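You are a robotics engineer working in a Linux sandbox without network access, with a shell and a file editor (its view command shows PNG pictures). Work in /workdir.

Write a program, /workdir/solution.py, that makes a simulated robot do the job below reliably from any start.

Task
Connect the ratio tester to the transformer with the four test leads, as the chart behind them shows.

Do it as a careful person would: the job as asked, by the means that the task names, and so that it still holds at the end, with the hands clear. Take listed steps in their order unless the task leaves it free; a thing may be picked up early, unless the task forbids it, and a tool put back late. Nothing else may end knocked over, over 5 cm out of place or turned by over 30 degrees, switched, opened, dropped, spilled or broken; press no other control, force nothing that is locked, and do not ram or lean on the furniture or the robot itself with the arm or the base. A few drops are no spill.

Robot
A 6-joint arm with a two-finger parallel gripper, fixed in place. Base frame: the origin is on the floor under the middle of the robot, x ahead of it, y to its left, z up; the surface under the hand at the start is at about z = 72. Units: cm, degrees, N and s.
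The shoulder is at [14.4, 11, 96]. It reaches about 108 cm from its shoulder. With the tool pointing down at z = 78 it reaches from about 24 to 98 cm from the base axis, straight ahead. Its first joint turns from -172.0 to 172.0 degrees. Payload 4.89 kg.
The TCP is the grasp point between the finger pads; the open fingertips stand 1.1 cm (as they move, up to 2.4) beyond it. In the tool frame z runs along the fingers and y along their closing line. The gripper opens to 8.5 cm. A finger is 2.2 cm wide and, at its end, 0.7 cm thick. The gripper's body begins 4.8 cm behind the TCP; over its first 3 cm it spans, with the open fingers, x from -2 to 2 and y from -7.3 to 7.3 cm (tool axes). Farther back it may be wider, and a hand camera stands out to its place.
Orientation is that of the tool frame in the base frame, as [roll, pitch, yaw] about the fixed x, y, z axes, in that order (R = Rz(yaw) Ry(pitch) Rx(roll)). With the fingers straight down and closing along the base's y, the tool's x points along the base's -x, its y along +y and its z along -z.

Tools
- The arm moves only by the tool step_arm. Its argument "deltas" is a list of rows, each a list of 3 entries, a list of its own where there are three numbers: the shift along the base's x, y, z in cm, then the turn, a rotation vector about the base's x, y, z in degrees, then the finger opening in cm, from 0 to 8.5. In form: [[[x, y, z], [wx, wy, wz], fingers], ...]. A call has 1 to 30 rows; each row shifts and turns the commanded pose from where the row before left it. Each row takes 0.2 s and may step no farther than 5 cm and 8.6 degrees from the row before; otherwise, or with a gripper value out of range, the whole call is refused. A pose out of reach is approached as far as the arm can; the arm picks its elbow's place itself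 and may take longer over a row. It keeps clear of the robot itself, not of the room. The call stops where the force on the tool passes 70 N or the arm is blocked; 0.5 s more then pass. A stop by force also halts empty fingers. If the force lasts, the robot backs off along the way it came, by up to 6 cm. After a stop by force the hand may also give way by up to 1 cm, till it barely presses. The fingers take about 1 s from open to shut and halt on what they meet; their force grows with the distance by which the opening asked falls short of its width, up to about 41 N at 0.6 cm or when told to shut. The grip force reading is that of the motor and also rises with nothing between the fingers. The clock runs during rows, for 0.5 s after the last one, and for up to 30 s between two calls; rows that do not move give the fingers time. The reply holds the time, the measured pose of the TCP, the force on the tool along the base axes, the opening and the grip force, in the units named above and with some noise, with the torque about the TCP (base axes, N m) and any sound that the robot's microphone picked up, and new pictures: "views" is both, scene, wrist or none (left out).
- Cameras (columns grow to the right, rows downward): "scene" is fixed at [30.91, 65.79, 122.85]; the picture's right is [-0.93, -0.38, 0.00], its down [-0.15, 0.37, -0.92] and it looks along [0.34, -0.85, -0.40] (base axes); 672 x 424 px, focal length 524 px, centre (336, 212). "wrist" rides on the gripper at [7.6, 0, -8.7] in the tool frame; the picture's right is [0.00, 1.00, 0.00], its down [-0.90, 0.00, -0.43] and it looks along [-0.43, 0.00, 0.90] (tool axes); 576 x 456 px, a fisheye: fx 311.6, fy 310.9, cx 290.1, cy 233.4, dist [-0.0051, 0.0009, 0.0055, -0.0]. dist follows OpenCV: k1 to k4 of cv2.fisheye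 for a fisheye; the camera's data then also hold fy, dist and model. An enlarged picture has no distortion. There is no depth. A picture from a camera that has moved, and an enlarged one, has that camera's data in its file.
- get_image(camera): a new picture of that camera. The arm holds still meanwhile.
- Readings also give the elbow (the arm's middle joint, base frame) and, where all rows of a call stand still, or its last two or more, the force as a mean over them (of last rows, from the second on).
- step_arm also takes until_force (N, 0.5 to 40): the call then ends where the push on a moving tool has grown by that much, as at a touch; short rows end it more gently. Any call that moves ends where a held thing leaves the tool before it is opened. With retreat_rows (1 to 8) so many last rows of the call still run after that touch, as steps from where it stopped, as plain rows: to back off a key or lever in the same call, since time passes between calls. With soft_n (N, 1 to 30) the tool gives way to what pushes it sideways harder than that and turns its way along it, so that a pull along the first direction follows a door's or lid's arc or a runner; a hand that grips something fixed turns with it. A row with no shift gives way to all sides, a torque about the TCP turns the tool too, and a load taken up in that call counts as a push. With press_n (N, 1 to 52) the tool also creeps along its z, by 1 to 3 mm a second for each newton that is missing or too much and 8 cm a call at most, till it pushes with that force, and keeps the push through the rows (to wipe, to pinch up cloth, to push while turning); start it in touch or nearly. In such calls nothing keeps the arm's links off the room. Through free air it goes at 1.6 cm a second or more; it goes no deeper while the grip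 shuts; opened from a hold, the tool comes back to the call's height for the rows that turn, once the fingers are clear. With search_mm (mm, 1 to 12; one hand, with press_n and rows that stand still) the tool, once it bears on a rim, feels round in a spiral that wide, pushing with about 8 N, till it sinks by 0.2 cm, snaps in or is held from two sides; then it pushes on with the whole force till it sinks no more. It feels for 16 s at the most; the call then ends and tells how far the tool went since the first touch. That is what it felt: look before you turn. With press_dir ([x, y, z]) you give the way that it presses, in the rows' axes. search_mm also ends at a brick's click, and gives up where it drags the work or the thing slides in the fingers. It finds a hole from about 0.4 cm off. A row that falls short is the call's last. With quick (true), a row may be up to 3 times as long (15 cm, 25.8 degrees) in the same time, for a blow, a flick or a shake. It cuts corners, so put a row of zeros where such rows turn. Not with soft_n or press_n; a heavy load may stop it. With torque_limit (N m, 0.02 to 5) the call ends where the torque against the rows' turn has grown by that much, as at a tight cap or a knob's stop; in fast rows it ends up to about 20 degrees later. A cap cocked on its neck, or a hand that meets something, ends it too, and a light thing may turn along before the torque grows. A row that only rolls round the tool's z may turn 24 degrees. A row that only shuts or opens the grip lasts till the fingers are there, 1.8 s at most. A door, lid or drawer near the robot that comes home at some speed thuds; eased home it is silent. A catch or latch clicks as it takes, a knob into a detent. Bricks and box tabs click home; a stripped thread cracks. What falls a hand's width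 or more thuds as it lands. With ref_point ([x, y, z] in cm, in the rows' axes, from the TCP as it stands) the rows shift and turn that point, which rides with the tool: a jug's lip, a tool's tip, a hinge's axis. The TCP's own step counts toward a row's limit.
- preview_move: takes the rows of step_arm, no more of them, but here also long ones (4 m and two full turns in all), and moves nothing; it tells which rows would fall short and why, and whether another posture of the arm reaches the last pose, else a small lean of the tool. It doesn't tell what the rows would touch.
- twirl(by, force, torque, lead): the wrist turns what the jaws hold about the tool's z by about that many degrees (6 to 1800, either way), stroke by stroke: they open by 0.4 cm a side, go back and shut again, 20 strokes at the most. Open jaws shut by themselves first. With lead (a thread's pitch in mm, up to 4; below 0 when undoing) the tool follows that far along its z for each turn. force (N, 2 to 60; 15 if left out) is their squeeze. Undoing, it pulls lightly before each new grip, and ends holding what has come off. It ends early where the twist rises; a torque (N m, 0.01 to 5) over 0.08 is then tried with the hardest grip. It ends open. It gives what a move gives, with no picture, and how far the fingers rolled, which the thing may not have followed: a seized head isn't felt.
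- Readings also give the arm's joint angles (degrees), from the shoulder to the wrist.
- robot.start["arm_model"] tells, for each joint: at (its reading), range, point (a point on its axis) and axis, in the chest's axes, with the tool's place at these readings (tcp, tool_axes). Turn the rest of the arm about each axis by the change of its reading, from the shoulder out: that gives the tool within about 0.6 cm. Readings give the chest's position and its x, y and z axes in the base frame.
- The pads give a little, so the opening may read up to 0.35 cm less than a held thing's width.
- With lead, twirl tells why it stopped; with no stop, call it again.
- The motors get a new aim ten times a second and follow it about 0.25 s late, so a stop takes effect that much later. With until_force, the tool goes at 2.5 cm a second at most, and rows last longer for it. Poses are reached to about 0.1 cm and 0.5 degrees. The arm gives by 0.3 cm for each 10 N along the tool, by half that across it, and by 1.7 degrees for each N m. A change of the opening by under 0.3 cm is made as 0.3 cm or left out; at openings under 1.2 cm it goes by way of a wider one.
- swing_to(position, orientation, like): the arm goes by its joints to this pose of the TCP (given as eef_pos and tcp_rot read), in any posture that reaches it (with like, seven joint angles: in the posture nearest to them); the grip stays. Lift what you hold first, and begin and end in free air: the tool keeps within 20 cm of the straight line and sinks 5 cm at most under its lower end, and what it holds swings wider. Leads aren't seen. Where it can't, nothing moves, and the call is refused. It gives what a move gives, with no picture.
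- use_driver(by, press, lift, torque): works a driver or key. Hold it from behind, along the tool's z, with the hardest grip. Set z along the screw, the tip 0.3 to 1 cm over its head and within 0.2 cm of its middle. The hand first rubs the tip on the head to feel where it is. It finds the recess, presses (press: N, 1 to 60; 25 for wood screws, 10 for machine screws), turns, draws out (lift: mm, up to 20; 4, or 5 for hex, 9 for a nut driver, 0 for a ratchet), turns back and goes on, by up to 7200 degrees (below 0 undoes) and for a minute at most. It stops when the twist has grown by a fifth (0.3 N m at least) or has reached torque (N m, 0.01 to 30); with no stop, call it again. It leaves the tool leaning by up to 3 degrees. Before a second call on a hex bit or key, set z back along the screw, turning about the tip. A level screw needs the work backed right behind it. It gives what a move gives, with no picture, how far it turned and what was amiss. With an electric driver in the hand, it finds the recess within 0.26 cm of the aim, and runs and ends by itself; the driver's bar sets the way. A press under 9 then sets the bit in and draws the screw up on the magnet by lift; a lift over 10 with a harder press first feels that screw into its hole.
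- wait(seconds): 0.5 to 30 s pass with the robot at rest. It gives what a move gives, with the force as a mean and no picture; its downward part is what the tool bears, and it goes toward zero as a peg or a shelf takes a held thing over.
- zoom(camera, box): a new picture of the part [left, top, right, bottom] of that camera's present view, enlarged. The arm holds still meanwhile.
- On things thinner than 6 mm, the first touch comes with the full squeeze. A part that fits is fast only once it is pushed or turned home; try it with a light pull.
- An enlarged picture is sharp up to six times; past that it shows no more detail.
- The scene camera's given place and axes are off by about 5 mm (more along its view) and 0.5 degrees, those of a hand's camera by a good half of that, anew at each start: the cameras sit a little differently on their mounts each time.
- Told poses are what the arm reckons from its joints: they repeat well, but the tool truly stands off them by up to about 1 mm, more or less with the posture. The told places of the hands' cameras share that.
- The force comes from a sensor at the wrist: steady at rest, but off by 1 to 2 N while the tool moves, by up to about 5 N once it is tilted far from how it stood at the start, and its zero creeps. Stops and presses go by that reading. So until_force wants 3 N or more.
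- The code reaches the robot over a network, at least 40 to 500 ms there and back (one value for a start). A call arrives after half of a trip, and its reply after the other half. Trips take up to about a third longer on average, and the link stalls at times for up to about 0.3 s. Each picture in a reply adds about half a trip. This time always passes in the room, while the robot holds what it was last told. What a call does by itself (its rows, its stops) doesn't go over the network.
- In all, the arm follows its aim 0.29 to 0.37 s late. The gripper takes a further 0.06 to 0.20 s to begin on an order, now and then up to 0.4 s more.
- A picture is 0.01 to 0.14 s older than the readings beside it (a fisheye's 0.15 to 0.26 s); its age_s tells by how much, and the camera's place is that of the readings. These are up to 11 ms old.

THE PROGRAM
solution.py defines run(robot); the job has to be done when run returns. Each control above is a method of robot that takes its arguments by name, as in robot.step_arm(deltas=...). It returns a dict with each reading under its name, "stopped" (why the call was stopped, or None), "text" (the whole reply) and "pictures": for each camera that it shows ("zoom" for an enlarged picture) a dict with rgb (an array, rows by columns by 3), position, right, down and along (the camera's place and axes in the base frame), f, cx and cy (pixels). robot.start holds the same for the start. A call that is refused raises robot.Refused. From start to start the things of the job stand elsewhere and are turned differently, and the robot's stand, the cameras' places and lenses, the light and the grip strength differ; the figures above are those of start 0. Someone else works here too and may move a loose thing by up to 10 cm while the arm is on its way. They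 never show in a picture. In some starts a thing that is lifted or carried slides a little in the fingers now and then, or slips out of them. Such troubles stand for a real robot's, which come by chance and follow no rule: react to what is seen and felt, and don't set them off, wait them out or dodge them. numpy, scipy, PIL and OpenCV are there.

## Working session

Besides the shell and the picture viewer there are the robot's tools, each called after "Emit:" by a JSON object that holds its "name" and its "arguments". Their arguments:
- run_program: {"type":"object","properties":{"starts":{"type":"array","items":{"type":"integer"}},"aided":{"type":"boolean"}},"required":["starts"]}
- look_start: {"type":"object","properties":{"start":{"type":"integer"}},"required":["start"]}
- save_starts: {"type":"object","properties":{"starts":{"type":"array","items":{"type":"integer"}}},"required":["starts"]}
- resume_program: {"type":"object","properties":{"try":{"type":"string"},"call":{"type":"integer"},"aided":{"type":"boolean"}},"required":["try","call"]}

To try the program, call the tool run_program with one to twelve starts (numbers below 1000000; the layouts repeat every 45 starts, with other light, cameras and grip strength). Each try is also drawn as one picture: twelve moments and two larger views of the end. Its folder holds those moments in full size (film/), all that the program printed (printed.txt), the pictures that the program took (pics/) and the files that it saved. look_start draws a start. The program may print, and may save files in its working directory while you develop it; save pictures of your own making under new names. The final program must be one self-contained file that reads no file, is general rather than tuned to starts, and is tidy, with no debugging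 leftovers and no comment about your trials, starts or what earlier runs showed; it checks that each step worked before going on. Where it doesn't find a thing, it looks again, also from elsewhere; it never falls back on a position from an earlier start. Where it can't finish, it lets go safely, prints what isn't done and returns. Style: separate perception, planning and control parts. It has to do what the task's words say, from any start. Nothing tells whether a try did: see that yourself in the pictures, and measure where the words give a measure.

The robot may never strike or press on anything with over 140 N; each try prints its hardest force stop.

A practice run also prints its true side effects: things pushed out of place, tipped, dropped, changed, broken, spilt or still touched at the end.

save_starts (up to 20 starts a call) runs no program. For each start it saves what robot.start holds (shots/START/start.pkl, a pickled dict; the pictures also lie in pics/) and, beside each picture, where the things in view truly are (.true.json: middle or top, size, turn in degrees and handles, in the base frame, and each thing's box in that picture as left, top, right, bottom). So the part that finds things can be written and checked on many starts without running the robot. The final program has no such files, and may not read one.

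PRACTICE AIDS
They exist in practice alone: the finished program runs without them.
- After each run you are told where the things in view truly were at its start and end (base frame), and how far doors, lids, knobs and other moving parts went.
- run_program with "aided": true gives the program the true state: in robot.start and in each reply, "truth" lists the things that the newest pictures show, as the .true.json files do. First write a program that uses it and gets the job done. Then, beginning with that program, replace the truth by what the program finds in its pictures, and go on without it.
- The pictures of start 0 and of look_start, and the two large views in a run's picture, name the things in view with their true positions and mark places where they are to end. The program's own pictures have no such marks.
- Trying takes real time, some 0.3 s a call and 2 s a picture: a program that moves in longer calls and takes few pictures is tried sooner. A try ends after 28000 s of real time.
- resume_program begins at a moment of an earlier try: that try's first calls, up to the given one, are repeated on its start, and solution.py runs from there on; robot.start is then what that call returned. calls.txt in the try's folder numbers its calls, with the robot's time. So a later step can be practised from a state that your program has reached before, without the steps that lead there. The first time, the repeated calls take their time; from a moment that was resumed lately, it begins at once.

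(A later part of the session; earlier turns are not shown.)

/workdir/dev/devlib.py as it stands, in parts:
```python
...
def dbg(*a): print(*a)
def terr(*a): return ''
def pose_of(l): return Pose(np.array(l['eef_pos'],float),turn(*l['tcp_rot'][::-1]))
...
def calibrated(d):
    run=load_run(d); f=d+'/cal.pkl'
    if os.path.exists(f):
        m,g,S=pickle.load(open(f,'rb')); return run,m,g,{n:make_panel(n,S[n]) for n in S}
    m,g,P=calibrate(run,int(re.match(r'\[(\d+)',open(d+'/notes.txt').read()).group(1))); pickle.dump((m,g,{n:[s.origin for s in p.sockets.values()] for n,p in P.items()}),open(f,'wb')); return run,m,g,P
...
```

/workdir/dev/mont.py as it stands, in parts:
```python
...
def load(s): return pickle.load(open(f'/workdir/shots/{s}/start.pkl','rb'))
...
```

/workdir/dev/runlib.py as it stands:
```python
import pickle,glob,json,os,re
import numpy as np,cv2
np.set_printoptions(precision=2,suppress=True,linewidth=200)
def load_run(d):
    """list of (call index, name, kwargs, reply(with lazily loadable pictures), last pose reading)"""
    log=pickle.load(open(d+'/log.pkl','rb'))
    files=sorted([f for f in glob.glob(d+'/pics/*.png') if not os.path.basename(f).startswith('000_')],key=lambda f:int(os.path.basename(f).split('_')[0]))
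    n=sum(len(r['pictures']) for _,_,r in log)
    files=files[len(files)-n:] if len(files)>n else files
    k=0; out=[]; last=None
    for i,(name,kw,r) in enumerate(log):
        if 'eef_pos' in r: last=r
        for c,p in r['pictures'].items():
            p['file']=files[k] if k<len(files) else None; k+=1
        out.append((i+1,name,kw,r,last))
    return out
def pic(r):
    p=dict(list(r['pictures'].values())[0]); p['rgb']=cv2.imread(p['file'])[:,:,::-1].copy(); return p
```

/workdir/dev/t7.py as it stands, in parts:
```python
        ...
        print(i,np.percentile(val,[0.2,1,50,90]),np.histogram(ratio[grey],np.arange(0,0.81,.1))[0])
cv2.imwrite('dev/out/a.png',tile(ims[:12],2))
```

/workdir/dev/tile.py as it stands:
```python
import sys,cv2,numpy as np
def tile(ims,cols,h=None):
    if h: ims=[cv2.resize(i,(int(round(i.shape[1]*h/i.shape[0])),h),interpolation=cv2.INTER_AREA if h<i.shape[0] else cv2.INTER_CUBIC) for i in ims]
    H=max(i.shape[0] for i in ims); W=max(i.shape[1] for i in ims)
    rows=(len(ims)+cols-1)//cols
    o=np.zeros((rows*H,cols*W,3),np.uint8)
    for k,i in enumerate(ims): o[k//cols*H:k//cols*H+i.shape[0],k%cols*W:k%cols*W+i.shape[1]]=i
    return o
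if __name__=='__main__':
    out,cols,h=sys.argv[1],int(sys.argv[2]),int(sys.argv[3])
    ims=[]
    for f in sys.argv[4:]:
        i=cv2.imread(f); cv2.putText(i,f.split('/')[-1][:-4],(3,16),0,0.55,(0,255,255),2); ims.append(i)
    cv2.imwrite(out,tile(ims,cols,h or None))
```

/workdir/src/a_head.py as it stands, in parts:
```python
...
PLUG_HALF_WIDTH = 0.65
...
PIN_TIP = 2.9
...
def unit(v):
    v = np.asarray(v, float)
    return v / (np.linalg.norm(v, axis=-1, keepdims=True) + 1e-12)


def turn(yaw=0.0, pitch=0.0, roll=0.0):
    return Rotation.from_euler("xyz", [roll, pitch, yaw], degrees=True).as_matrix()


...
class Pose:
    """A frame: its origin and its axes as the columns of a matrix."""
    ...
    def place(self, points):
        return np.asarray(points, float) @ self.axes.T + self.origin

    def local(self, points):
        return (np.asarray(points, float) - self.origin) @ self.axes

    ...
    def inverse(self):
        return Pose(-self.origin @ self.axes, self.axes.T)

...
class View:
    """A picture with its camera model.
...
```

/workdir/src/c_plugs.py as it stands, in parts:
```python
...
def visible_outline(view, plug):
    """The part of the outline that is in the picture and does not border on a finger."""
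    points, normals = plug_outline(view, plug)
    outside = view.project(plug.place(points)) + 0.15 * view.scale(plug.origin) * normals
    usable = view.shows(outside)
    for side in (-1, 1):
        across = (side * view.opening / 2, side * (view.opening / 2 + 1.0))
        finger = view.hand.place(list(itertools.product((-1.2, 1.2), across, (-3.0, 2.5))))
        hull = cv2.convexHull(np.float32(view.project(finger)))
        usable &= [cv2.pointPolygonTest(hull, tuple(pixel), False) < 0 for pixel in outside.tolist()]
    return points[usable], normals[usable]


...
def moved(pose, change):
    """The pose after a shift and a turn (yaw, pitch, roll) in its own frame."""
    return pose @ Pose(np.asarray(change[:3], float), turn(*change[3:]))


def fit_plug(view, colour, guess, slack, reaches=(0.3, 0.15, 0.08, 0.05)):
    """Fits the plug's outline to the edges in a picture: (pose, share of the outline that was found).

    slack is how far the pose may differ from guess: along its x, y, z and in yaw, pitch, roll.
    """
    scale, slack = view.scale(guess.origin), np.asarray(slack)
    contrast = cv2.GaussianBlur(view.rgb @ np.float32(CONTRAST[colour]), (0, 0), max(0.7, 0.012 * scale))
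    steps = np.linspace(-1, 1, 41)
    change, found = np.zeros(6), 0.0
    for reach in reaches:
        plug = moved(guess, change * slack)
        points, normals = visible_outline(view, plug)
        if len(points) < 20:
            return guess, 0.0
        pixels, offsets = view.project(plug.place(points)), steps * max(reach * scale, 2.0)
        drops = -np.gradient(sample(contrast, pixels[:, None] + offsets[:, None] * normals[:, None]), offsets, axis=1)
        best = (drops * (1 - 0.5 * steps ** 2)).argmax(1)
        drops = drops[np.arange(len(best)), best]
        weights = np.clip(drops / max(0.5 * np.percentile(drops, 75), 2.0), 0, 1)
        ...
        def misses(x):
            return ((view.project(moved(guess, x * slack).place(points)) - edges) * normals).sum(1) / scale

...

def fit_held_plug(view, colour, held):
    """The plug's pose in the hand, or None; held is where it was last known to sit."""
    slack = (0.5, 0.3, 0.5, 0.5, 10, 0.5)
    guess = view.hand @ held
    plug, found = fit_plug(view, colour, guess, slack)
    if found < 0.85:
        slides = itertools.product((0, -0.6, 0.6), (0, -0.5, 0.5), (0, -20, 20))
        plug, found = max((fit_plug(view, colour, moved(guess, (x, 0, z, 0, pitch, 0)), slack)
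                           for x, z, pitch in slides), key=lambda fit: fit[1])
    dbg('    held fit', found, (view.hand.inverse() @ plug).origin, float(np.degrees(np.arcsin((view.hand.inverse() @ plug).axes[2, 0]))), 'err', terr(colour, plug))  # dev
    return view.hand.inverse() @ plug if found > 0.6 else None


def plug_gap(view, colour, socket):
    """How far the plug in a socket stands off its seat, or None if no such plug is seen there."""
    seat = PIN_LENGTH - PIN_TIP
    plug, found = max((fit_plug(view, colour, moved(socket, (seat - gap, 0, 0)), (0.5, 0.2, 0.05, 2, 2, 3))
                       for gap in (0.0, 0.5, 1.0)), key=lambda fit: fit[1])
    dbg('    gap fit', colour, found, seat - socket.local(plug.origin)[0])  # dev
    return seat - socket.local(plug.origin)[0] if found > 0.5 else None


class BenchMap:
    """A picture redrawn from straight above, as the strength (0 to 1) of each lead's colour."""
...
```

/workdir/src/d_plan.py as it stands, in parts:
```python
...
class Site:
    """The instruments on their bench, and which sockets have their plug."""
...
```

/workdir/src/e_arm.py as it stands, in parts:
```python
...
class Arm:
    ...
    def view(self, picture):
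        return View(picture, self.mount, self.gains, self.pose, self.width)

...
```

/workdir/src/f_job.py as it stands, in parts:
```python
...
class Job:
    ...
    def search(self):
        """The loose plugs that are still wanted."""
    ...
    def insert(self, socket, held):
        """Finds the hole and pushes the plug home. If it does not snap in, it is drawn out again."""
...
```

```bash
cd /workdir && cut -c1-200 runs/017_start17/notes.txt | grep -v "pregrasp\|hole"; echo; grep -B8 -A8 UNFIT runs/017_start20/notes.txt | cut -c1-200
```

```text
[27] site 63.46 11.0 72.03 [ 0.01  0.29  0.46 -0.    0.   -0.  ]
[33] seen red(-9,-3|-0)1.00 red(-9,9|1)0.99 yellow(-13,-26|2)0.98 yellow(-13,-38|-3)0.98 black(-6,-10|7)0.97 blue(-14,-53|-25)0.95 blue(-9,-43|-25)0.95 black(-4,-21|6)0.93
[33] STEP red [-9.01 -2.53] 0 -> H1
[36]   inspect 0.99 err - clear 7.35 beside 0.0 
[43]   grasp -0.0 1.29 32.5
[46]     held fit 1.0 [-0.16  0.03  2.27] 19.64 err -
[48]     in [ 0.52  0.   -0.01] [-0.3 -0.5 -1. ]
[55]     push 7 [-23.9  -1.5   4.2] snap
[56]     seated [ 1.47 -0.   -0.02]
[65] seen red(-9,9|-1)0.99 yellow(-13,-26|1)0.98 yellow(-12,-38|-3)0.98 black(-6,-10|5)0.98 blue(-14,-53|-25)0.96 black(-4,-21|5)0.96 blue(-9,-43|-25)0.95 red(-14,8|-24)0.64 black(-19,-24|180)0.55
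[65] STEP black [ -5.56 -10.  ] 5 -> H2
[68]   inspect 0.94 err - clear 3.74 beside 0.0 
[75]   grasp 0.05 1.29 32.7
[78]     held fit 1.0 [-0.17  0.02  2.48] 19.43 err -
[80]     in [ 0.62 -0.03 -0.05] [-3.5  0.2 -1.9]
[86]     push 6 [-21.8  -0.3   0.5] snap
[87]     seated [ 1.56 -0.02 -0.09]
[96] seen red(-9,9|-2)0.99 yellow(-13,-26|2)0.99 yellow(-12,-38|-3)0.98 black(-4,-21|4)0.97 blue(-14,-53|-25)0.96 blue(-9,-43|-24)0.94 red(-14,8|-25)0.62
[96] STEP blue [ -9.31 -42.6 ] -24 -> SECONDARY 0
[99]   inspect 0.96 err - clear 7.2 beside 0.0 
[106]   grasp -0.01 1.29 32.8
[109]     held fit 1.0 [-0.22  0.07  2.31] 19.77 err -
[111]     in [ 0.62  0.02 -0.02] [-4.9  0.1 -0.7]
[117]     push 6 [-24.3   3.    2.2] snap
[118]     seated [ 1.48  0.03 -0.02]
[127] seen black(-4,-21|8)0.99 yellow(-13,-26|2)0.98 red(-9,9|-0)0.98 blue(-14,-53|-26)0.95 yellow(-13,-37|-18)0.95 red(-14,8|-22)0.63
[127] STEP yellow [-12.61 -37.39] -18 -> SECONDARY 12
[130]   inspect 0.8 err - clear 9.23 beside 0.3 
[137]   grasp 0.04 1.29 33.0
[140]     held fit 1.0 [-0.18  0.07  2.34] 19.79 err -
[142]     in [0.61 0.02 0.02] [-4.2  2.3  0.2]
[153]     push 11 [-46.5   4.6   4.7] snap
[154]     seated [ 1.79 -0.02 -0.08]
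[163] seen red(-9,9|0)0.98 yellow(-13,-26|11)0.98 black(-4,-21|7)0.97 blue(-14,-53|-38)0.96 red(-14,8|-23)0.64
[163] STEP yellow [-12.79 -26.5 ] 11 -> X1
[166]   inspect 0.97 err - clear 10.94 beside 0.0 
[173]   grasp 0.09 1.29 32.5
[176]     held fit 1.0 [-0.18  0.04  2.38] 19.78 err -
[178]     in [ 0.56  0.02 -0.  ] [-4.9  1.7 -0.2]
[184]     push 6 [-22.8   1.1   3.9] snap
[185]     seated [ 1.45  0.03 -0.01]
[191] seen red(-9,9|-0)0.99 blue(-13,-54|-67)0.96 black(-4,-21|6)0.93 red(-14,8|-24)0.63
[191] STEP black [ -4.41 -21.19] 6 -> PRIMARY 0
[194]   inspect 0.92 err - clear 3.0 beside 0.0 
[201]   grasp 0.09 1.29 32.7
[204]     held fit 1.0 [-0.15  0.02  2.45] 19.59 err -
[206]     in [ 0.54 -0.02 -0.1 ] [-6.   0.4  0. ]
[212]     push 6 [-21.   -0.6   2.7] snap
[213]     seated [ 1.58 -0.   -0.11]
[219] seen red(-9,9|0)0.97 blue(-13,-54|-69)0.96 red(-14,8|-24)0.63
[219] STEP red [-8.84  8.65] 0 -> PRIMARY 230
[222]   inspect 0.99 err - clear 5.98 beside 0.0 
[229]   grasp -0.06 1.29 32.6
[232]     held fit 1.0 [-0.26  0.03  2.22] 19.82 err -
[234]     in [ 0.57 -0.01 -0.  ] [-3.7  2.3 -0.3]
[240]     push 6 [-23.    1.7   1.3] snap
[241]     seated [ 1.44 -0.01 -0.02]
[247] seen blue(-13,-54|-67)0.95
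[247] STEP blue [-13.15 -53.83] -67 -> X2
[250]   inspect 0.96 err - clear 4.25 beside 0.0 
[257]   grasp 0.06 1.32 32.7
[260]     held fit 1.0 [-0.17  0.05  2.33] 20.09 err -
[262]     in [ 0.66  0.02 -0.04] [-3.9 -0.7  0.5]
[268]     push 6 [-22.5   0.9   5.4] snap
[269]     seated [ 1.48  0.02 -0.  ]
[271] seen 
[275]     gap fit red 0.98 -0.03
[278]     gap fit black 0.98 -0.12
[281]     gap fit yellow 0.95 -0.11
[284]     gap fit blue 1.0 -0.04
[287]     gap fit black 0.98 -0.11
[290]     gap fit red 1.0 -0.03
[293]     gap fit blue 1.0 -0.02
[296]     gap fit yellow 0.81 0.23
[296] seen 

[164]     push 5 [-20.    4.1   3.7] snap
[165]     seated [ 1.3  -0.05  0.03]
[177] seen red(1,21|-2)0.99 black(-4,-22|11)0.99 yellow(-11,-26|-5)0.99 blue(-12,-60|-20)0.97 black(-19,-26|170)0.59
[177] STEP yellow [-11.2 -25.5] -5 -> X1
[180]   inspect 0.96 err - clear 9.79 beside 0.8 
[184]   pregrasp 1.0 [0.03 0.01 0.01] err - 
[188]   grasp 0.31 1.31 30.7
[191]     held fit 0.79 [-0.25 -0.25  2.78] 19.69 err -
[191]   UNFIT
[193]   put down [-5.5  -9.95] [0.05 0.   0.  ] 1.28
[204] seen red(1,21|-3)1.00 black(-4,-22|-11)0.99 yellow(-5,-10|38)0.98 blue(-13,-60|-20)0.97
[204] STEP black [ -4.33 -21.62] -11 -> PRIMARY 0
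[207]   inspect 0.96 err - clear 2.36 beside 0.0 
[211]   pregrasp 0.97 [ 0.07  0.01 -0.04] err - 
[214]   grasp 0.0 1.28 30.3
[217]     held fit 0.86 [-0.38 -0.21  2.62] 17.94 err -
[217]     hole 0.97 [-0.   -0.03  0.02] True
```

View /workdir/runs/017_start17/film.png

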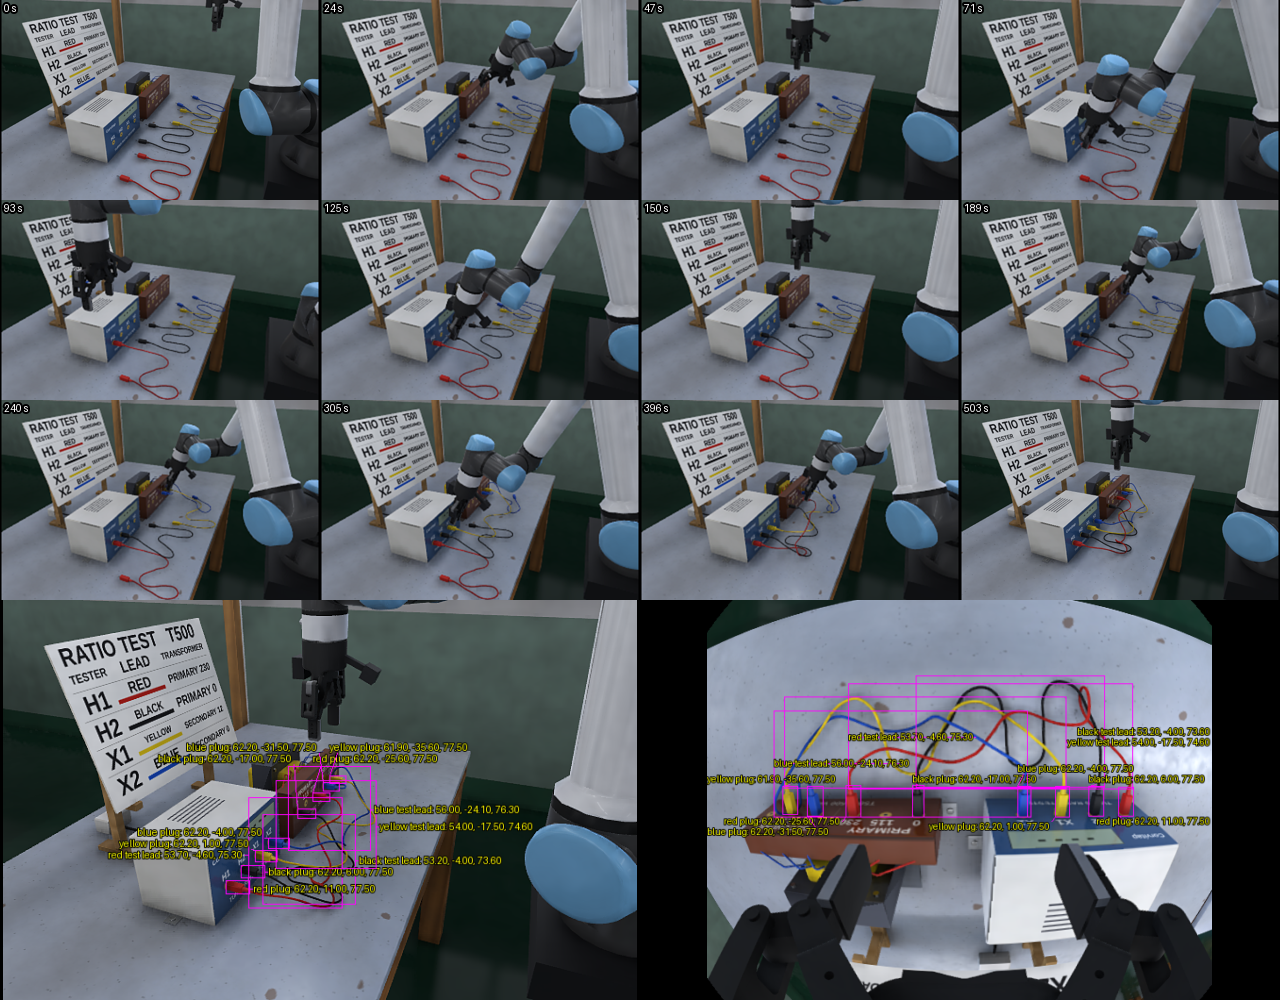

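```bash
cd /workdir && cat > dev/zs.py <<'E'
import sys; sys.path.insert(0,'dev')
from runlib import *
from tile import tile
d=sys.argv[1]; idx=[int(a) for a in sys.argv[2:]]; ims=[]
for i,n,k,r,l in load_run(d):
    if i in idx:
        im=pic(r)['rgb'][:,:,::-1].copy(); cv2.putText(im,str(i),(3,22),0,0.8,(0,255,255),2); ims.append(im)
cv2.imwrite('dev/out/a.png',tile(ims,4,380))
E
python dev/zs.py runs/017_start17 130 134 140 296; python - <<'E'
import pickle
log=pickle.load(open('/workdir/runs/017_start17/log.pkl','rb'))
for i in range(141,156):
    n,k,r=log[i]; print(i+1,n,r.get('eef_pos'),r.get('contact_force'),r.get('width'),r.get('heard'))
E
```

```text
142 step_arm [60.23, -35.7, 79.72] [-4.2, 2.3, 0.2] 1.32 None
143 step_arm [60.44, -35.7, 79.72] [-6.2, 2.5, 2.4] 1.32 None
144 step_arm [60.54, -35.69, 79.7] [-9.5, 2.6, 2.8] 1.29 None
145 step_arm [60.65, -35.69, 79.71] [-13.4, 2.3, 2.7] 1.29 None
146 step_arm [60.83, -35.7, 79.72] [-17.9, 3.0, 3.6] 1.29 None
147 step_arm [60.86, -35.71, 79.73] [-22.2, 3.5, 4.0] 1.29 None
148 step_arm [60.89, -35.7, 79.76] [-31.3, 3.8, 5.3] 1.29 None
149 step_arm [60.99, -35.72, 79.74] [-35.9, 3.4, 5.9] 1.29 None
150 step_arm [61.2, -35.73, 79.72] [-35.9, 4.8, 5.4] 1.29 None
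151 step_arm [61.48, -35.72, 79.71] [-35.9, 4.3, 3.5] 1.32 None
152 step_arm [61.5, -35.72, 79.71] [-41.5, 6.1, 4.6] 1.32 None
153 step_arm [61.53, -35.72, 79.72] [-46.5, 4.6, 4.7] 1.32 snap
154 step_arm [61.42, -35.72, 79.64] [-10.4, 0.7, -0.1] 1.32 None
155 step_arm [61.38, -35.73, 79.64] [-0.1, -0.7, -0.4] 2.55 None
156 step_arm [60.72, -35.73, 82.61] [-0.5, 0.6, -0.8] 2.61 None
```

View /workdir/dev/out/a.png

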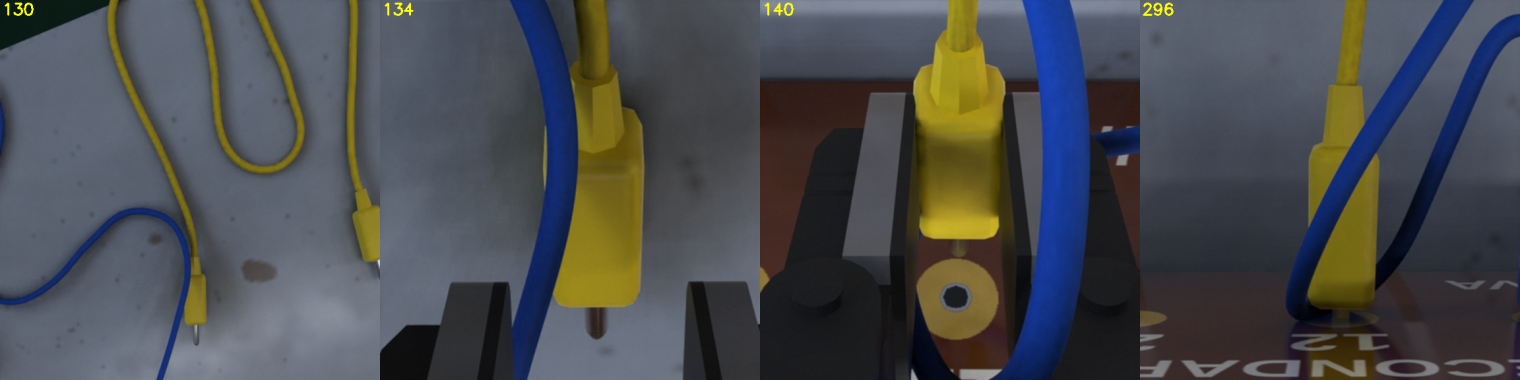

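```bash
cd /workdir && cat > dev/pushstat.py <<'E'
import sys; sys.path.insert(0,'dev')
from runlib import *
for d in sorted(sum([glob.glob(a) for a in sys.argv[1:]],[])):
    log=pickle.load(open(d+'/log.pkl','rb')); notes=open(d+'/notes.txt').read().split('\n'); out=[]; gaps=[]
    for l in notes:
        m=re.match(r'\[(\d+)\]\s+(in|SEARCH) \[\s*(\S+)',l)
        if m: a=int(m.group(1)); t0=float(m.group(3))
        m=re.match(r'\[(\d+)\]\s+push',l)
        if m:
            b=int(m.group(1)); x0=log[a-1][2]['eef_pos'][0]
            F=[-log[i][2]['contact_force'][0] for i in range(a,b)]; T=[t0+log[i][2]['eef_pos'][0]-x0 for i in range(a,b)]
            s=[j for j,i in enumerate(range(a,b)) if 'snap' in str(log[i][2].get('heard'))]
            out.append(f'{max(F[:s[0]]+[0]):.0f}/{F[s[0]]:.0f}@{T[s[0]]:.2f}' if s else f'NO{max(F):.0f}')
        m=re.search(r'gap fit \w+ (\S+) (\S+)',l)
        if m: gaps.append(float(m.group(2)))
    print(d[5:],' '.join(out),'gaps',min(gaps,default=0),max(gaps,default=0))
E
python dev/pushstat.py 'runs/01[567]_*'
```

```text
015_start16 11/11@1.36 11/10@1.38 10/10@1.36 12/11@1.48 15/14@1.30 17/19@1.38 20/16@1.23 12/12@1.32 gaps -0.1 0.01
015_start18 8/9@1.40 21/18@1.68 22/18@1.61 16/16@1.49 11/12@1.31 21/16@1.44 19/16@1.24 9/9@1.46 gaps -0.13 0.1
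015_start23 14/13@1.33 23/21@1.53 15/15@1.50 15/18@1.41 12/13@1.41 17/17@1.40 14/17@1.41 20/18@1.25 gaps -0.06 0.07
015_start29 9/10@1.43 19/16@1.54 20/16@1.48 33/31@1.83 10/9@1.24 16/16@1.47 9/9@1.39 20/15@1.46 gaps -0.05 -0.0
015_start33 14/16@1.56 10/10@1.34 9/10@1.43 15/11@1.40 14/12@1.38 19/17@1.27 22/17@1.39 10/10@1.39 gaps -0.07 0.0
015_start43 12/11@1.48 12/10@1.40 10/11@1.47 11/10@1.45 10/11@1.44 16/14@1.29 13/13@1.34 10/10@1.41 gaps -0.08 -0.0
016_start10 15/18@1.41 14/14@1.52 13/13@1.55 20/15@1.45 16/15@1.36 13/10@1.25 18/16@1.45 11/10@1.35 gaps -0.06 -0.01
016_start25 13/16@1.52 12/12@1.64 12/11@1.38 11/14@1.56 20/21@1.58 21/20@1.67 12/14@1.51 19/17@1.44 gaps -0.11 -0.03
016_start34 11/12@1.38 16/13@1.56 10/10@1.50 19/16@1.46 17/18@1.44 15/17@1.44 16/18@1.37 20/16@1.48 gaps -0.1 0.02
016_start4 17/14@1.28 10/13@1.59 9/10@1.46 21/17@1.49 NO22 16/16@1.30 16/16@1.37 20/17@1.34 gaps -0.06 0.02
016_start40 20/17@1.45 21/17@1.57 NO22 21/17@1.50 14/12@1.38 13/14@1.55 12/12@1.39 19/16@1.45 gaps -0.08 0.02
016_start42 9/10@1.36 10/14@1.57 24/21@1.63 14/17@1.47 13/13@1.55 20/18@1.35 22/17@1.48 12/15@1.51 gaps -0.1 0.01
016_start57 19/20@1.50 12/12@1.56 21/17@1.43 12/11@1.35 21/16@1.46 30/25@1.89 12/13@1.50 14/13@1.39 gaps -0.05 -0.01
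016_start6 12/13@1.46 14/12@1.54 10/12@1.52 15/17@1.63 20/14@1.49 13/14@1.45 9/10@1.57 8/9@1.49 gaps -0.1 -0.01
016_start76 10/12@1.53 10/10@1.42 9/9@1.39 18/15@1.43 14/12@1.39 11/13@1.46 12/14@1.44 21/15@1.45 gaps -0.09 -0.01
016_start9 15/13@1.31 11/12@1.59 21/16@1.47 12/11@1.31 11/10@1.47 11/10@1.37 11/10@1.41 19/18@1.47 gaps -0.1 0.1
017_start11 10/12@1.46 19/16@1.51 14/14@1.54 10/11@1.47 20/17@1.47 16/15@1.35 15/16@1.45 22/18@1.52 gaps -0.1 0.01
017_start13 9/11@1.55 21/18@1.45 19/15@1.46 14/15@1.46 19/16@1.42 15/12@1.38 20/16@1.40 16/17@1.45 gaps -0.08 0.01
017_start14 10/10@1.42 12/15@1.53 14/14@1.52 9/10@1.44 17/13@1.49 16/11@1.40 16/13@1.31 16/12@1.41 gaps -0.08 0.02
017_start17 21/16@1.49 10/12@1.57 13/12@1.35 42/46@1.91 10/10@1.33 18/16@1.49 9/9@1.40 10/10@1.41 gaps -0.12 0.23
017_start19 16/18@1.46 19/23@1.60 22/18@1.58 13/14@1.43 16/18@1.49 11/11@1.35 19/20@1.47 13/15@1.51 gaps -0.11 0.03
017_start2 18/15@1.46 15/17@1.43 13/12@1.35 9/10@1.38 9/8@1.41 18/21@1.59 8/11@1.40 13/10@1.34 gaps -0.09 0.02
017_start20 23/24@1.02 38/31@1.77 9/9@1.46 9/10@1.20 32/30@1.85 22/17@1.43 10/10@1.38 15/14@1.57 gaps -0.14 0.08
017_start3 9/9@1.38 20/16@1.47 15/12@1.53 17/20@1.61 15/15@1.49 13/14@1.47 13/13@1.48 9/9@1.48 gaps -0.07 -0.0
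017_start45 20/16@1.41 18/15@1.50 12/15@1.57 15/13@1.36 13/11@1.32 16/15@1.31 9/10@1.44 10/9@1.39 gaps -0.05 0.01
017_start5 19/16@1.39 17/14@1.49 21/16@1.50 15/12@1.43 16/17@1.45 19/14@1.51 17/16@1.38 10/9@1.43 gaps -0.07 0.01
017_start7 21/18@1.31 16/12@1.44 21/17@1.51 12/12@1.45 15/13@1.45 23/19@1.47 21/18@1.46 21/17@1.42 gaps -0.09 0.02
017_start8 22/18@1.31 11/10@1.42 10/12@1.43 14/15@1.42 18/19@1.45 26/23@1.58 16/18@1.40 22/19@1.34 gaps -0.07 0.08
```

```bash
cd /workdir && cat > dev/pushd.py <<'E'
import sys; sys.path.insert(0,'dev')
from runlib import *
for a_ in sys.argv[1:]:
    d,k=a_.split(':'); d='runs/'+d; k=int(k)
    log=pickle.load(open(d+'/log.pkl','rb')); notes=open(d+'/notes.txt').read().split('\n'); c=0
    for j,l in enumerate(notes):
        m=re.match(r'\[(\d+)\]\s+(in) \[\s*(\S+)',l)
        if m: a=int(m.group(1))
        m=re.match(r'\[(\d+)\]\s+push',l)
        if m:
            c+=1
            if c==k:
                print(d); print('\n'.join(x[:110] for x in notes[j-7:j+2] if 'pregrasp' not in x))
                for i in range(a-1,int(m.group(1))+1): r=log[i][2]; print('   ',np.array(r['eef_pos']),r['contact_force'],r['wrist_torque'],r['width'],r.get('heard') or '')
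E
python dev/pushd.py 015_start29:4 016_start57:6 017_start20:2 017_start20:5 017_start20:1
```

```text
runs/015_start29
[180] STEP black [-8.85  2.56] 16 -> PRIMARY 0
[183]   inspect 0.92 err [ 0.1   0.    0.09 -0.1 ] clear 4.27 beside 0.0 
[190]   grasp -0.0 1.29 30.8
[193]     held fit 0.96 [-0.42 -0.08  2.62] 18.16 err [ 0.45 -0.05 -0.22  0.18]
[193]     hole 0.97 [-0.   -0.01  0.01] True
[195]     in [ 0.67 -0.02 -0.16] [-2.8  0.6 -3.8]
[203]     push 8 [-30.8   3.4  -0.5] snap
[204]     seated [ 1.8  -0.01 -0.22]
    [ 70.11 -21.97  79.78] [-2.8, 0.6, -3.8] [0.03, 0.11, 0.01] 1.29 
    [ 70.4  -21.96  79.78] [-4.2, 0.9, -4.2] [0.02, 0.22, 0.03] 1.29 
    [ 70.56 -21.96  79.77] [-7.6, 1.4, -2.4] [0.07, 0.2, 0.07] 1.29 
    [ 70.61 -21.95  79.8 ] [-10.6, 1.1, -3.0] [0.03, 0.25, 0.05] 1.29 
    [ 70.75 -21.95  79.79] [-14.4, 0.9, -0.5] [0.04, 0.27, 0.03] 1.29 
    [ 70.94 -21.95  79.78] [-18.5, 1.8, -1.5] [0.07, 0.19, 0.06] 1.29 
    [ 70.94 -21.95  79.78] [-24.8, 2.2, -2.7] [0.04, 0.12, 0.05] 1.29 
    [ 70.98 -21.95  79.78] [-33.4, 2.4, 0.7] [0.1, 0.37, 0.07] 1.29 
    [ 71.27 -21.96  79.77] [-30.8, 3.4, -0.5] [0.06, 0.41, -0.01] 1.29 snap
    [ 71.25 -21.96  79.73] [-3.9, 2.3, -5.8] [0.01, 0.26, 0.03] 1.29 
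runs/016_start57
[197] STEP black [ -4.24 -20.72] 6 -> PRIMARY 0
[200]   inspect 0.93 err - clear 2.77 beside 0.0 
[207]   grasp 0.01 1.28 28.6
[210]     held fit 0.89 [-0.39  0.19  2.64] 17.67 err -
[210]     hole 0.97 [-0.    0.06 -0.02] True
[212]     in [ 0.55 -0.01 -0.05] [-4.3 -0.8 -1. ]
[220]     push 8 [-25.2   2.3  -1. ] snap
[221]     seated [ 1.86  0.02 -0.24]
    [ 69.93 -36.95  79.8 ] [-4.3, -0.8, -1.0] [0.16, 0.08, 0.05] 1.28 
    [ 70.16 -36.87  79.69] [-2.8, -1.6, -2.7] [0.15, 0.21, 0.02] 1.28 
    [ 70.27 -36.91  79.71] [-5.8, -0.3, -2.9] [0.14, 0.24, 0.03] 1.28 
    [ 70.52 -36.9   79.68] [-10.1, 1.0, -1.1] [0.17, 0.19, 0.08] 1.28 
    [ 70.6  -36.91  79.71] [-15.3, 1.5, -2.4] [0.25, 0.29, 0.12] 1.28 
    [ 70.66 -36.92  79.7 ] [-19.5, 1.2, -0.8] [0.26, 0.22, 0.14] 1.28 
    [ 70.78 -36.93  79.7 ] [-26.3, 1.2, 0.5] [0.31, 0.19, 0.17] 1.28 
    [ 70.8  -36.93  79.7 ] [-30.1, 2.4, -0.2] [0.29, 0.3, 0.16] 1.28 
    [ 71.27 -36.94  79.66] [-25.2, 2.3, -1.0] [0.23, 0.38, 0.15] 1.32 snap
    [ 71.25 -36.93  79.62] [-3.3, -0.1, -3.5] [0.25, 0.11, 0.08] 1.32 
runs/017_start20
[74] STEP black [ -6.25 -10.89] 11 -> H2
[77]   inspect 0.96 err - clear 4.28 beside 0.0 
[84]   grasp -0.01 1.28 30.4
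[87]     held fit 0.88 [-0.29 -0.22  2.55] 18.02 err -
[87]     hole 0.97 [0.   0.01 0.03] True
[89]     in [ 0.58 -0.04 -0.13] [-2.   0.7 -3.9]
[97]     push 8 [-31.   -0.5  -0.1] snap
[98]     seated [ 1.74 -0.03 -0.24]
    [70.07 -8.87 79.66] [-2.0, 0.7, -3.9] [-0.24, 0.24, -0.1] 1.28 
    [70.31 -8.88 79.65] [-5.8, 0.2, -3.6] [-0.17, 0.23, -0.07] 1.28 
    [70.56 -8.89 79.64] [-8.7, -0.1, -3.8] [-0.2, 0.16, -0.06] 1.28 
    [70.62 -8.9  79.65] [-12.1, 1.0, -3.1] [-0.2, 0.19, -0.07] 1.28 
    [70.76 -8.89 79.64] [-16.2, -0.5, -2.5] [-0.23, 0.26, -0.11] 1.28 
    [70.83 -8.89 79.64] [-22.4, 0.8, -0.9] [-0.21, 0.21, -0.09] 1.28 
    [70.84 -8.89 79.65] [-28.6, -0.8, -0.2] [-0.22, 0.21, -0.08] 1.28 
    [70.9  -8.87 79.68] [-37.5, 0.0, 0.5] [-0.28, 0.45, -0.12] 1.28 
    [71.26 -8.87 79.6 ] [-31.0, -0.5, -0.1] [-0.21, 0.47, 0.0] 1.28 snap
    [71.24 -8.86 79.56] [-4.9, -1.7, -3.9] [-0.24, 0.34, -0.13] 1.28 
runs/017_start20
[204] STEP black [ -4.33 -21.62] -11 -> PRIMARY 0
[207]   inspect 0.96 err - clear 2.36 beside 0.0 
[214]   grasp 0.0 1.28 30.3
[217]     held fit 0.86 [-0.38 -0.21  2.62] 17.94 err -
[217]     hole 0.97 [-0.   -0.03  0.02] True
[219]     in [ 0.62 -0.04 -0.18] [-1.9  1.  -2.6]
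[227]     push 8 [-30.    1.3  -0.1] snap
[228]     seated [ 1.82 -0.04 -0.26]
    [ 70.04 -31.9   79.62] [-1.9, 1.0, -2.6] [-0.4, 0.15, -0.15] 1.28 
    [ 70.22 -31.91  79.66] [-4.3, -0.8, -1.1] [-0.21, 0.19, -0.12] 1.28 
    [ 70.53 -31.9   79.64] [-5.9, -2.0, -2.0] [-0.12, 0.11, -0.1] 1.28 
    [ 70.57 -31.9   79.64] [-9.9, -2.1, -1.7] [-0.17, 0.21, -0.13] 1.28 
    [ 70.67 -31.91  79.64] [-15.1, 0.9, 0.4] [-0.25, 0.39, -0.08] 1.28 
    [ 70.74 -31.91  79.65] [-20.7, 0.0, 0.8] [-0.26, 0.44, -0.08] 1.28 
    [ 70.8  -31.9   79.68] [-26.7, 1.3, 1.7] [-0.17, 0.46, -0.03] 1.28 
    [ 70.87 -31.91  79.67] [-32.1, 0.9, 1.9] [-0.14, 0.33, 0.0] 1.28 
    [ 71.27 -31.9   79.59] [-30.0, 1.3, -0.1] [-0.2, 0.33, -0.05] 1.28 snap
    [ 71.25 -31.89  79.55] [-1.4, -2.6, -5.3] [-0.23, 0.12, -0.13] 1.28 
runs/017_start20
[42]   inspect 0.98 err - clear 4.13 beside 0.0 
[49]   grasp 0.05 1.28 30.5
[52]     held fit 0.89 [ 0.05 -0.21  1.99] 22.79 err -
[52]     hole 0.96 [-0.   -0.02  0.05] True
[54]     in [ 0.21 -0.03  0.06] [0.4 1.2 0.6]
[55]     SEARCH [ 0.63 -0.04  0.06] [0.5 0.9 1.3]
[61]     push 5 [-24.5   1.1   6.7] snap
[62]     seated [ 1.08 -0.02  0.04]
    [70.04 -3.94 79.35] [0.4, 1.2, 0.6] [-0.25, -0.04, -0.1] 1.28 
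    [70.52 -3.95 79.46] [0.5, 0.9, 1.3] [-0.15, 0.09, -0.05] 1.28 
    [70.44 -3.94 79.34] [-0.5, 0.8, 2.2] [-0.14, 0.16, -0.06] 1.28 
    [70.45 -3.94 79.36] [-9.9, 0.4, 2.9] [-0.1, 0.25, -0.03] 1.28 
    [70.46 -3.94 79.37] [-16.7, 2.0, 5.5] [-0.08, 0.31, 0.0] 1.28 
    [70.54 -3.96 79.38] [-22.2, 1.7, 5.6] [-0.13, 0.44, -0.02] 1.28 
    [70.74 -3.94 79.37] [-22.6, 1.2, 5.1] [-0.19, 0.44, -0.08] 1.28 
    [70.91 -3.95 79.38] [-24.5, 1.1, 6.7] [-0.19, 0.43, -0.08] 1.28 snap
    [70.93 -3.95 79.36] [-3.3, 2.0, 3.5] [-0.22, 0.44, -0.09] 1.28 
```

```bash
cd /workdir && python - <<'E'
def sub(f,a,b):
    s=open(f).read(); assert s.count(a)==1,(f,a,s.count(a)); open(f,'w').write(s.replace(a,b))
f='src/c_plugs.py'
sub(f,'''    for side in (-1, 1):
        across = (side * view.opening / 2, side * (view.opening / 2 + 1.0))
''','''    gripped = view.opening < 2 * PLUG_HALF_WIDTH + 0.3
    middle = view.hand.local(plug.origin)[1] if gripped else 0.0
    for side in (-1, 1):
        across = middle + side * (view.opening / 2 + np.array([0.0, 1.0]))
''')
sub(f,'''    slack is how far the pose may differ from guess: along its x, y, z and in yaw, pitch, roll.
    """
    scale, slack = view.scale(guess.origin), np.asarray(slack)
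''','''    slack is how far the pose may differ from guess: along its x, y, z and in yaw, pitch, roll,
    or else a matrix whose rows are six such changes.
    """
    scale, slack = view.scale(guess.origin), np.diag(slack) if np.ndim(slack) == 1 else slack
''')
s=open(f).read().replace('change * slack','change @ slack').replace('x * slack','x @ slack')
i=s.index('def fit_held_plug('); j=s.index('def plug_gap(')
s=s[:i]+'''def fit_held_plug(view, colour, held):
    """The plug's pose in the hand, or None; held is where it was last known to sit.

    A picture tells the distance poorly, so that is kept unless the plug is seen to have slid.
    """
    guess = view.hand @ held
    x, _, z = unit(guess.local(view.eye))
    slack = np.diag([0.0, 0.3, 0.0, 0.5, 1.0, 0.5])
    slack[0, :3], slack[2, :3] = 0.01 * np.array([x, 0, z]), 0.3 * np.array([z, 0, -x])
    plug, found = fit_plug(view, colour, guess, slack)
    slid = np.linalg.norm(guess.local(plug.origin)[[0, 2]]) > 0.25
    dbg('    firm fit', found, guess.local(plug.origin), slid)  # dev
    if slid or found < 0.8:
        slides = itertools.product((0, -0.6, 0.6), (0, -0.5, 0.5), (0, -20, 20))
        loose = max((fit_plug(view, colour, moved(guess, (x, 0, z, 0, pitch, 0)), (0.5, 0.3, 0.5, 0.5, 10, 0.5))
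                     for x, z, pitch in slides), key=lambda fit: fit[1])
        if slid or loose[1] > found + 0.12:
            plug, found = loose
    dbg('    held fit', found, (view.hand.inverse() @ plug).origin, float(np.degrees(np.arcsin((view.hand.inverse() @ plug).axes[2, 0]))), 'err', terr(colour, plug))  # dev
    return view.hand.inverse() @ plug if found > 0.6 else None


'''+s[j:]
open(f,'w').write(s)
E
cat > dev/t_held.py <<'E'
from devlib import *
import devlib
LOG=[]
devlib.dbg=lambda *a:LOG.append(a)
for d in sorted(sum([glob.glob(a) for a in sys.argv[1:]],[])):
    run,m,g,P=calibrated(d); site=Site(list(P.values())); R={i:(n,k,r,l) for i,n,k,r,l in run}
    V=lambda i:View(pic(R[i][2]),m,g,pose_of(R[i][3]),R[i][3]['width'])
    out=[]
    for l in open(d+'/notes.txt').read().split('\n'):
        mm=re.match(r'\[(\d+)\]\s+(.*)',l)
        if not mm: continue
        i=int(mm.group(1)); t=mm.group(2)
        if t.startswith('STEP'):
            c=t.split()[1]; xy=np.array(re.search(r'\[(.*?)\]',t).group(1).split(),float); yaw=float(t.split(']')[1].split()[0])
            pose=Pose(np.array([xy[0]+site.front,xy[1]+site.left,site.plug_z]),turn(yaw))
        if t.startswith('pregrasp'): pose,_=fit_plug(V(i),c,pose,(0.5,0.4,0.03,10,1,1))
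        if t.startswith('grasp') : held=pose_of(R[i][3]).inverse()@Pose(pose.origin,turn(pose.yaw))
        if t.startswith('held fit'):
            LOG.clear(); h=fit_held_plug(V(i),c,held); old=t.split('err')[0][9:]
        if t.startswith('seated') and h is not None:
            hand=pose_of(R[i][3]); s=min(site.sockets.values(),key=lambda s:abs(s.origin[1]-hand.origin[1]))
            tip=s.local((hand@h).place((PIN_TIP,0,0)))
            if c=='black' or LOG[0][1]<0.95 or LOG[0][3] or abs(tip[0]-1.42)>0.12: print(d[5:],c,'firm',round(LOG[0][1],2),LOG[0][2],'->',round(LOG[1][1],2),LOG[1][2],round(LOG[1][3],1),'tip',tip,'| old',t[7:])
E
python dev/t_held.py 'runs/015_start2*' 'runs/016_start57' 'runs/017_start2*' 'runs/017_start8' 'runs/017_start17' runs/016_start76 runs/016_start25
```

```text
015_start23 black firm 0.38 [0.13 0.12 0.2 ] -> 1.0 [-0.36  0.05  2.5 ] 18.5 tip [ 1.65 -0.04 -0.16] | old [ 1.58 -0.01 -0.1 ]
015_start23 black firm 1.0 [-0.01  0.07 -0.01] -> 1.0 [-0.1   0.01  2.34] 20.3 tip [ 1.49 -0.05 -0.07] | old [ 1.49 -0.04 -0.1 ]
015_start29 black firm 1.0 [ 0.03 -0.08  0.05] -> 1.0 [-0.19 -0.08  2.26] 19.9 tip [1.44 0.   0.  ] | old [ 1.56 -0.01 -0.05]
015_start29 black firm 0.39 [ 0.13 -0.1   0.19] -> 1.0 [-0.33 -0.08  2.49] 19.2 tip [ 1.68 -0.02 -0.17] | old [ 1.8  -0.01 -0.22]
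016_start25 black firm 1.0 [ 0.02 -0.02  0.03] -> 1.0 [-0.16 -0.03  2.36] 20.5 tip [ 1.57  0.02 -0.06] | old [ 1.63  0.01 -0.12]
016_start25 black firm 0.9 [ 0.03 -0.02  0.04] -> 0.9 [-0.15 -0.02  2.53] 20.1 tip [ 1.55 -0.02 -0.04] | old [ 1.63 -0.   -0.1 ]
016_start57 black firm 1.0 [-0.   0.2 -0. ] -> 1.0 [-0.09  0.12  2.37] 20.2 tip [ 1.54  0.03 -0.05] | old [ 1.57 -0.01 -0.08]
016_start57 black firm 0.37 [0.13 0.14 0.19] -> 1.0 [-0.29  0.18  2.47] 19.3 tip [ 1.71  0.06 -0.21] | old [ 1.86  0.02 -0.24]
016_start76 black firm 1.0 [-0.01  0.04 -0.02] -> 1.0 [-0.18  0.1   2.33] 20.3 tip [ 1.53  0.08 -0.08] | old [ 1.52  0.01 -0.05]
016_start76 black firm 1.0 [0.01 0.09 0.02] -> 1.0 [-0.15  0.11  2.3 ] 20.0 tip [ 1.47  0.07 -0.04] | old [ 1.55  0.02 -0.07]
017_start17 black firm 1.0 [-0.01 -0.03 -0.01] -> 1.0 [-0.11  0.02  2.38] 20.3 tip [ 1.46  0.01 -0.07] | old [ 1.56 -0.02 -0.09]
017_start17 yellow firm 1.0 [-0.01  0.09 -0.02] -> 1.0 [-0.19  0.07  2.35] 19.7 tip [ 1.8  -0.   -0.09] | old [ 1.79 -0.02 -0.08]
017_start17 black firm 1.0 [0.02 0.03 0.03] -> 1.0 [-0.08  0.02  2.33] 20.5 tip [ 1.47  0.01 -0.08] | old [ 1.58 -0.   -0.11]
017_start2 black firm 1.0 [-0.   -0.13 -0.  ] -> 1.0 [-0.11 -0.04  2.26] 19.9 tip [ 1.46  0.   -0.07] | old [ 1.52 -0.01 -0.08]
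017_start2 black firm 0.37 [ 0.15 -0.02  0.21] -> 1.0 [-0.31 -0.08  2.41] 19.4 tip [ 1.57 -0.03 -0.1 ] | old [ 1.57 -0.01 -0.09]
017_start20 black firm 1.0 [-0.02 -0.15 -0.03] -> 1.0 [-0.15 -0.2   2.34] 19.8 tip [ 1.54  0.   -0.14] | old [ 1.74 -0.03 -0.24]
017_start20 black firm 0.98 [ 0.01 -0.17  0.01] -> 0.98 [-0.17 -0.19  2.31] 20.3 tip [ 1.52 -0.04 -0.14] | old [ 1.82 -0.04 -0.26]
017_start8 black firm 1.0 [0.01 0.03 0.01] -> 1.0 [-0.14  0.06  2.37] 20.3 tip [ 1.49  0.01 -0.08] | old [ 1.57 -0.03 -0.09]
017_start8 black firm 1.0 [0.02 0.1  0.03] -> 1.0 [-0.19  0.08  2.33] 20.5 tip [ 1.45  0.05 -0.08] | old [ 1.55  0.02 -0.15]
```

```bash
cd /workdir && python dev/zs.py runs/015_start29 193 && cp dev/out/a.png dev/out/b.png && python dev/zs.py runs/016_start57 210 && python dev/tile.py dev/out/a.png 2 500 dev/out/a.png dev/out/b.png
```

```text
(no output)
```

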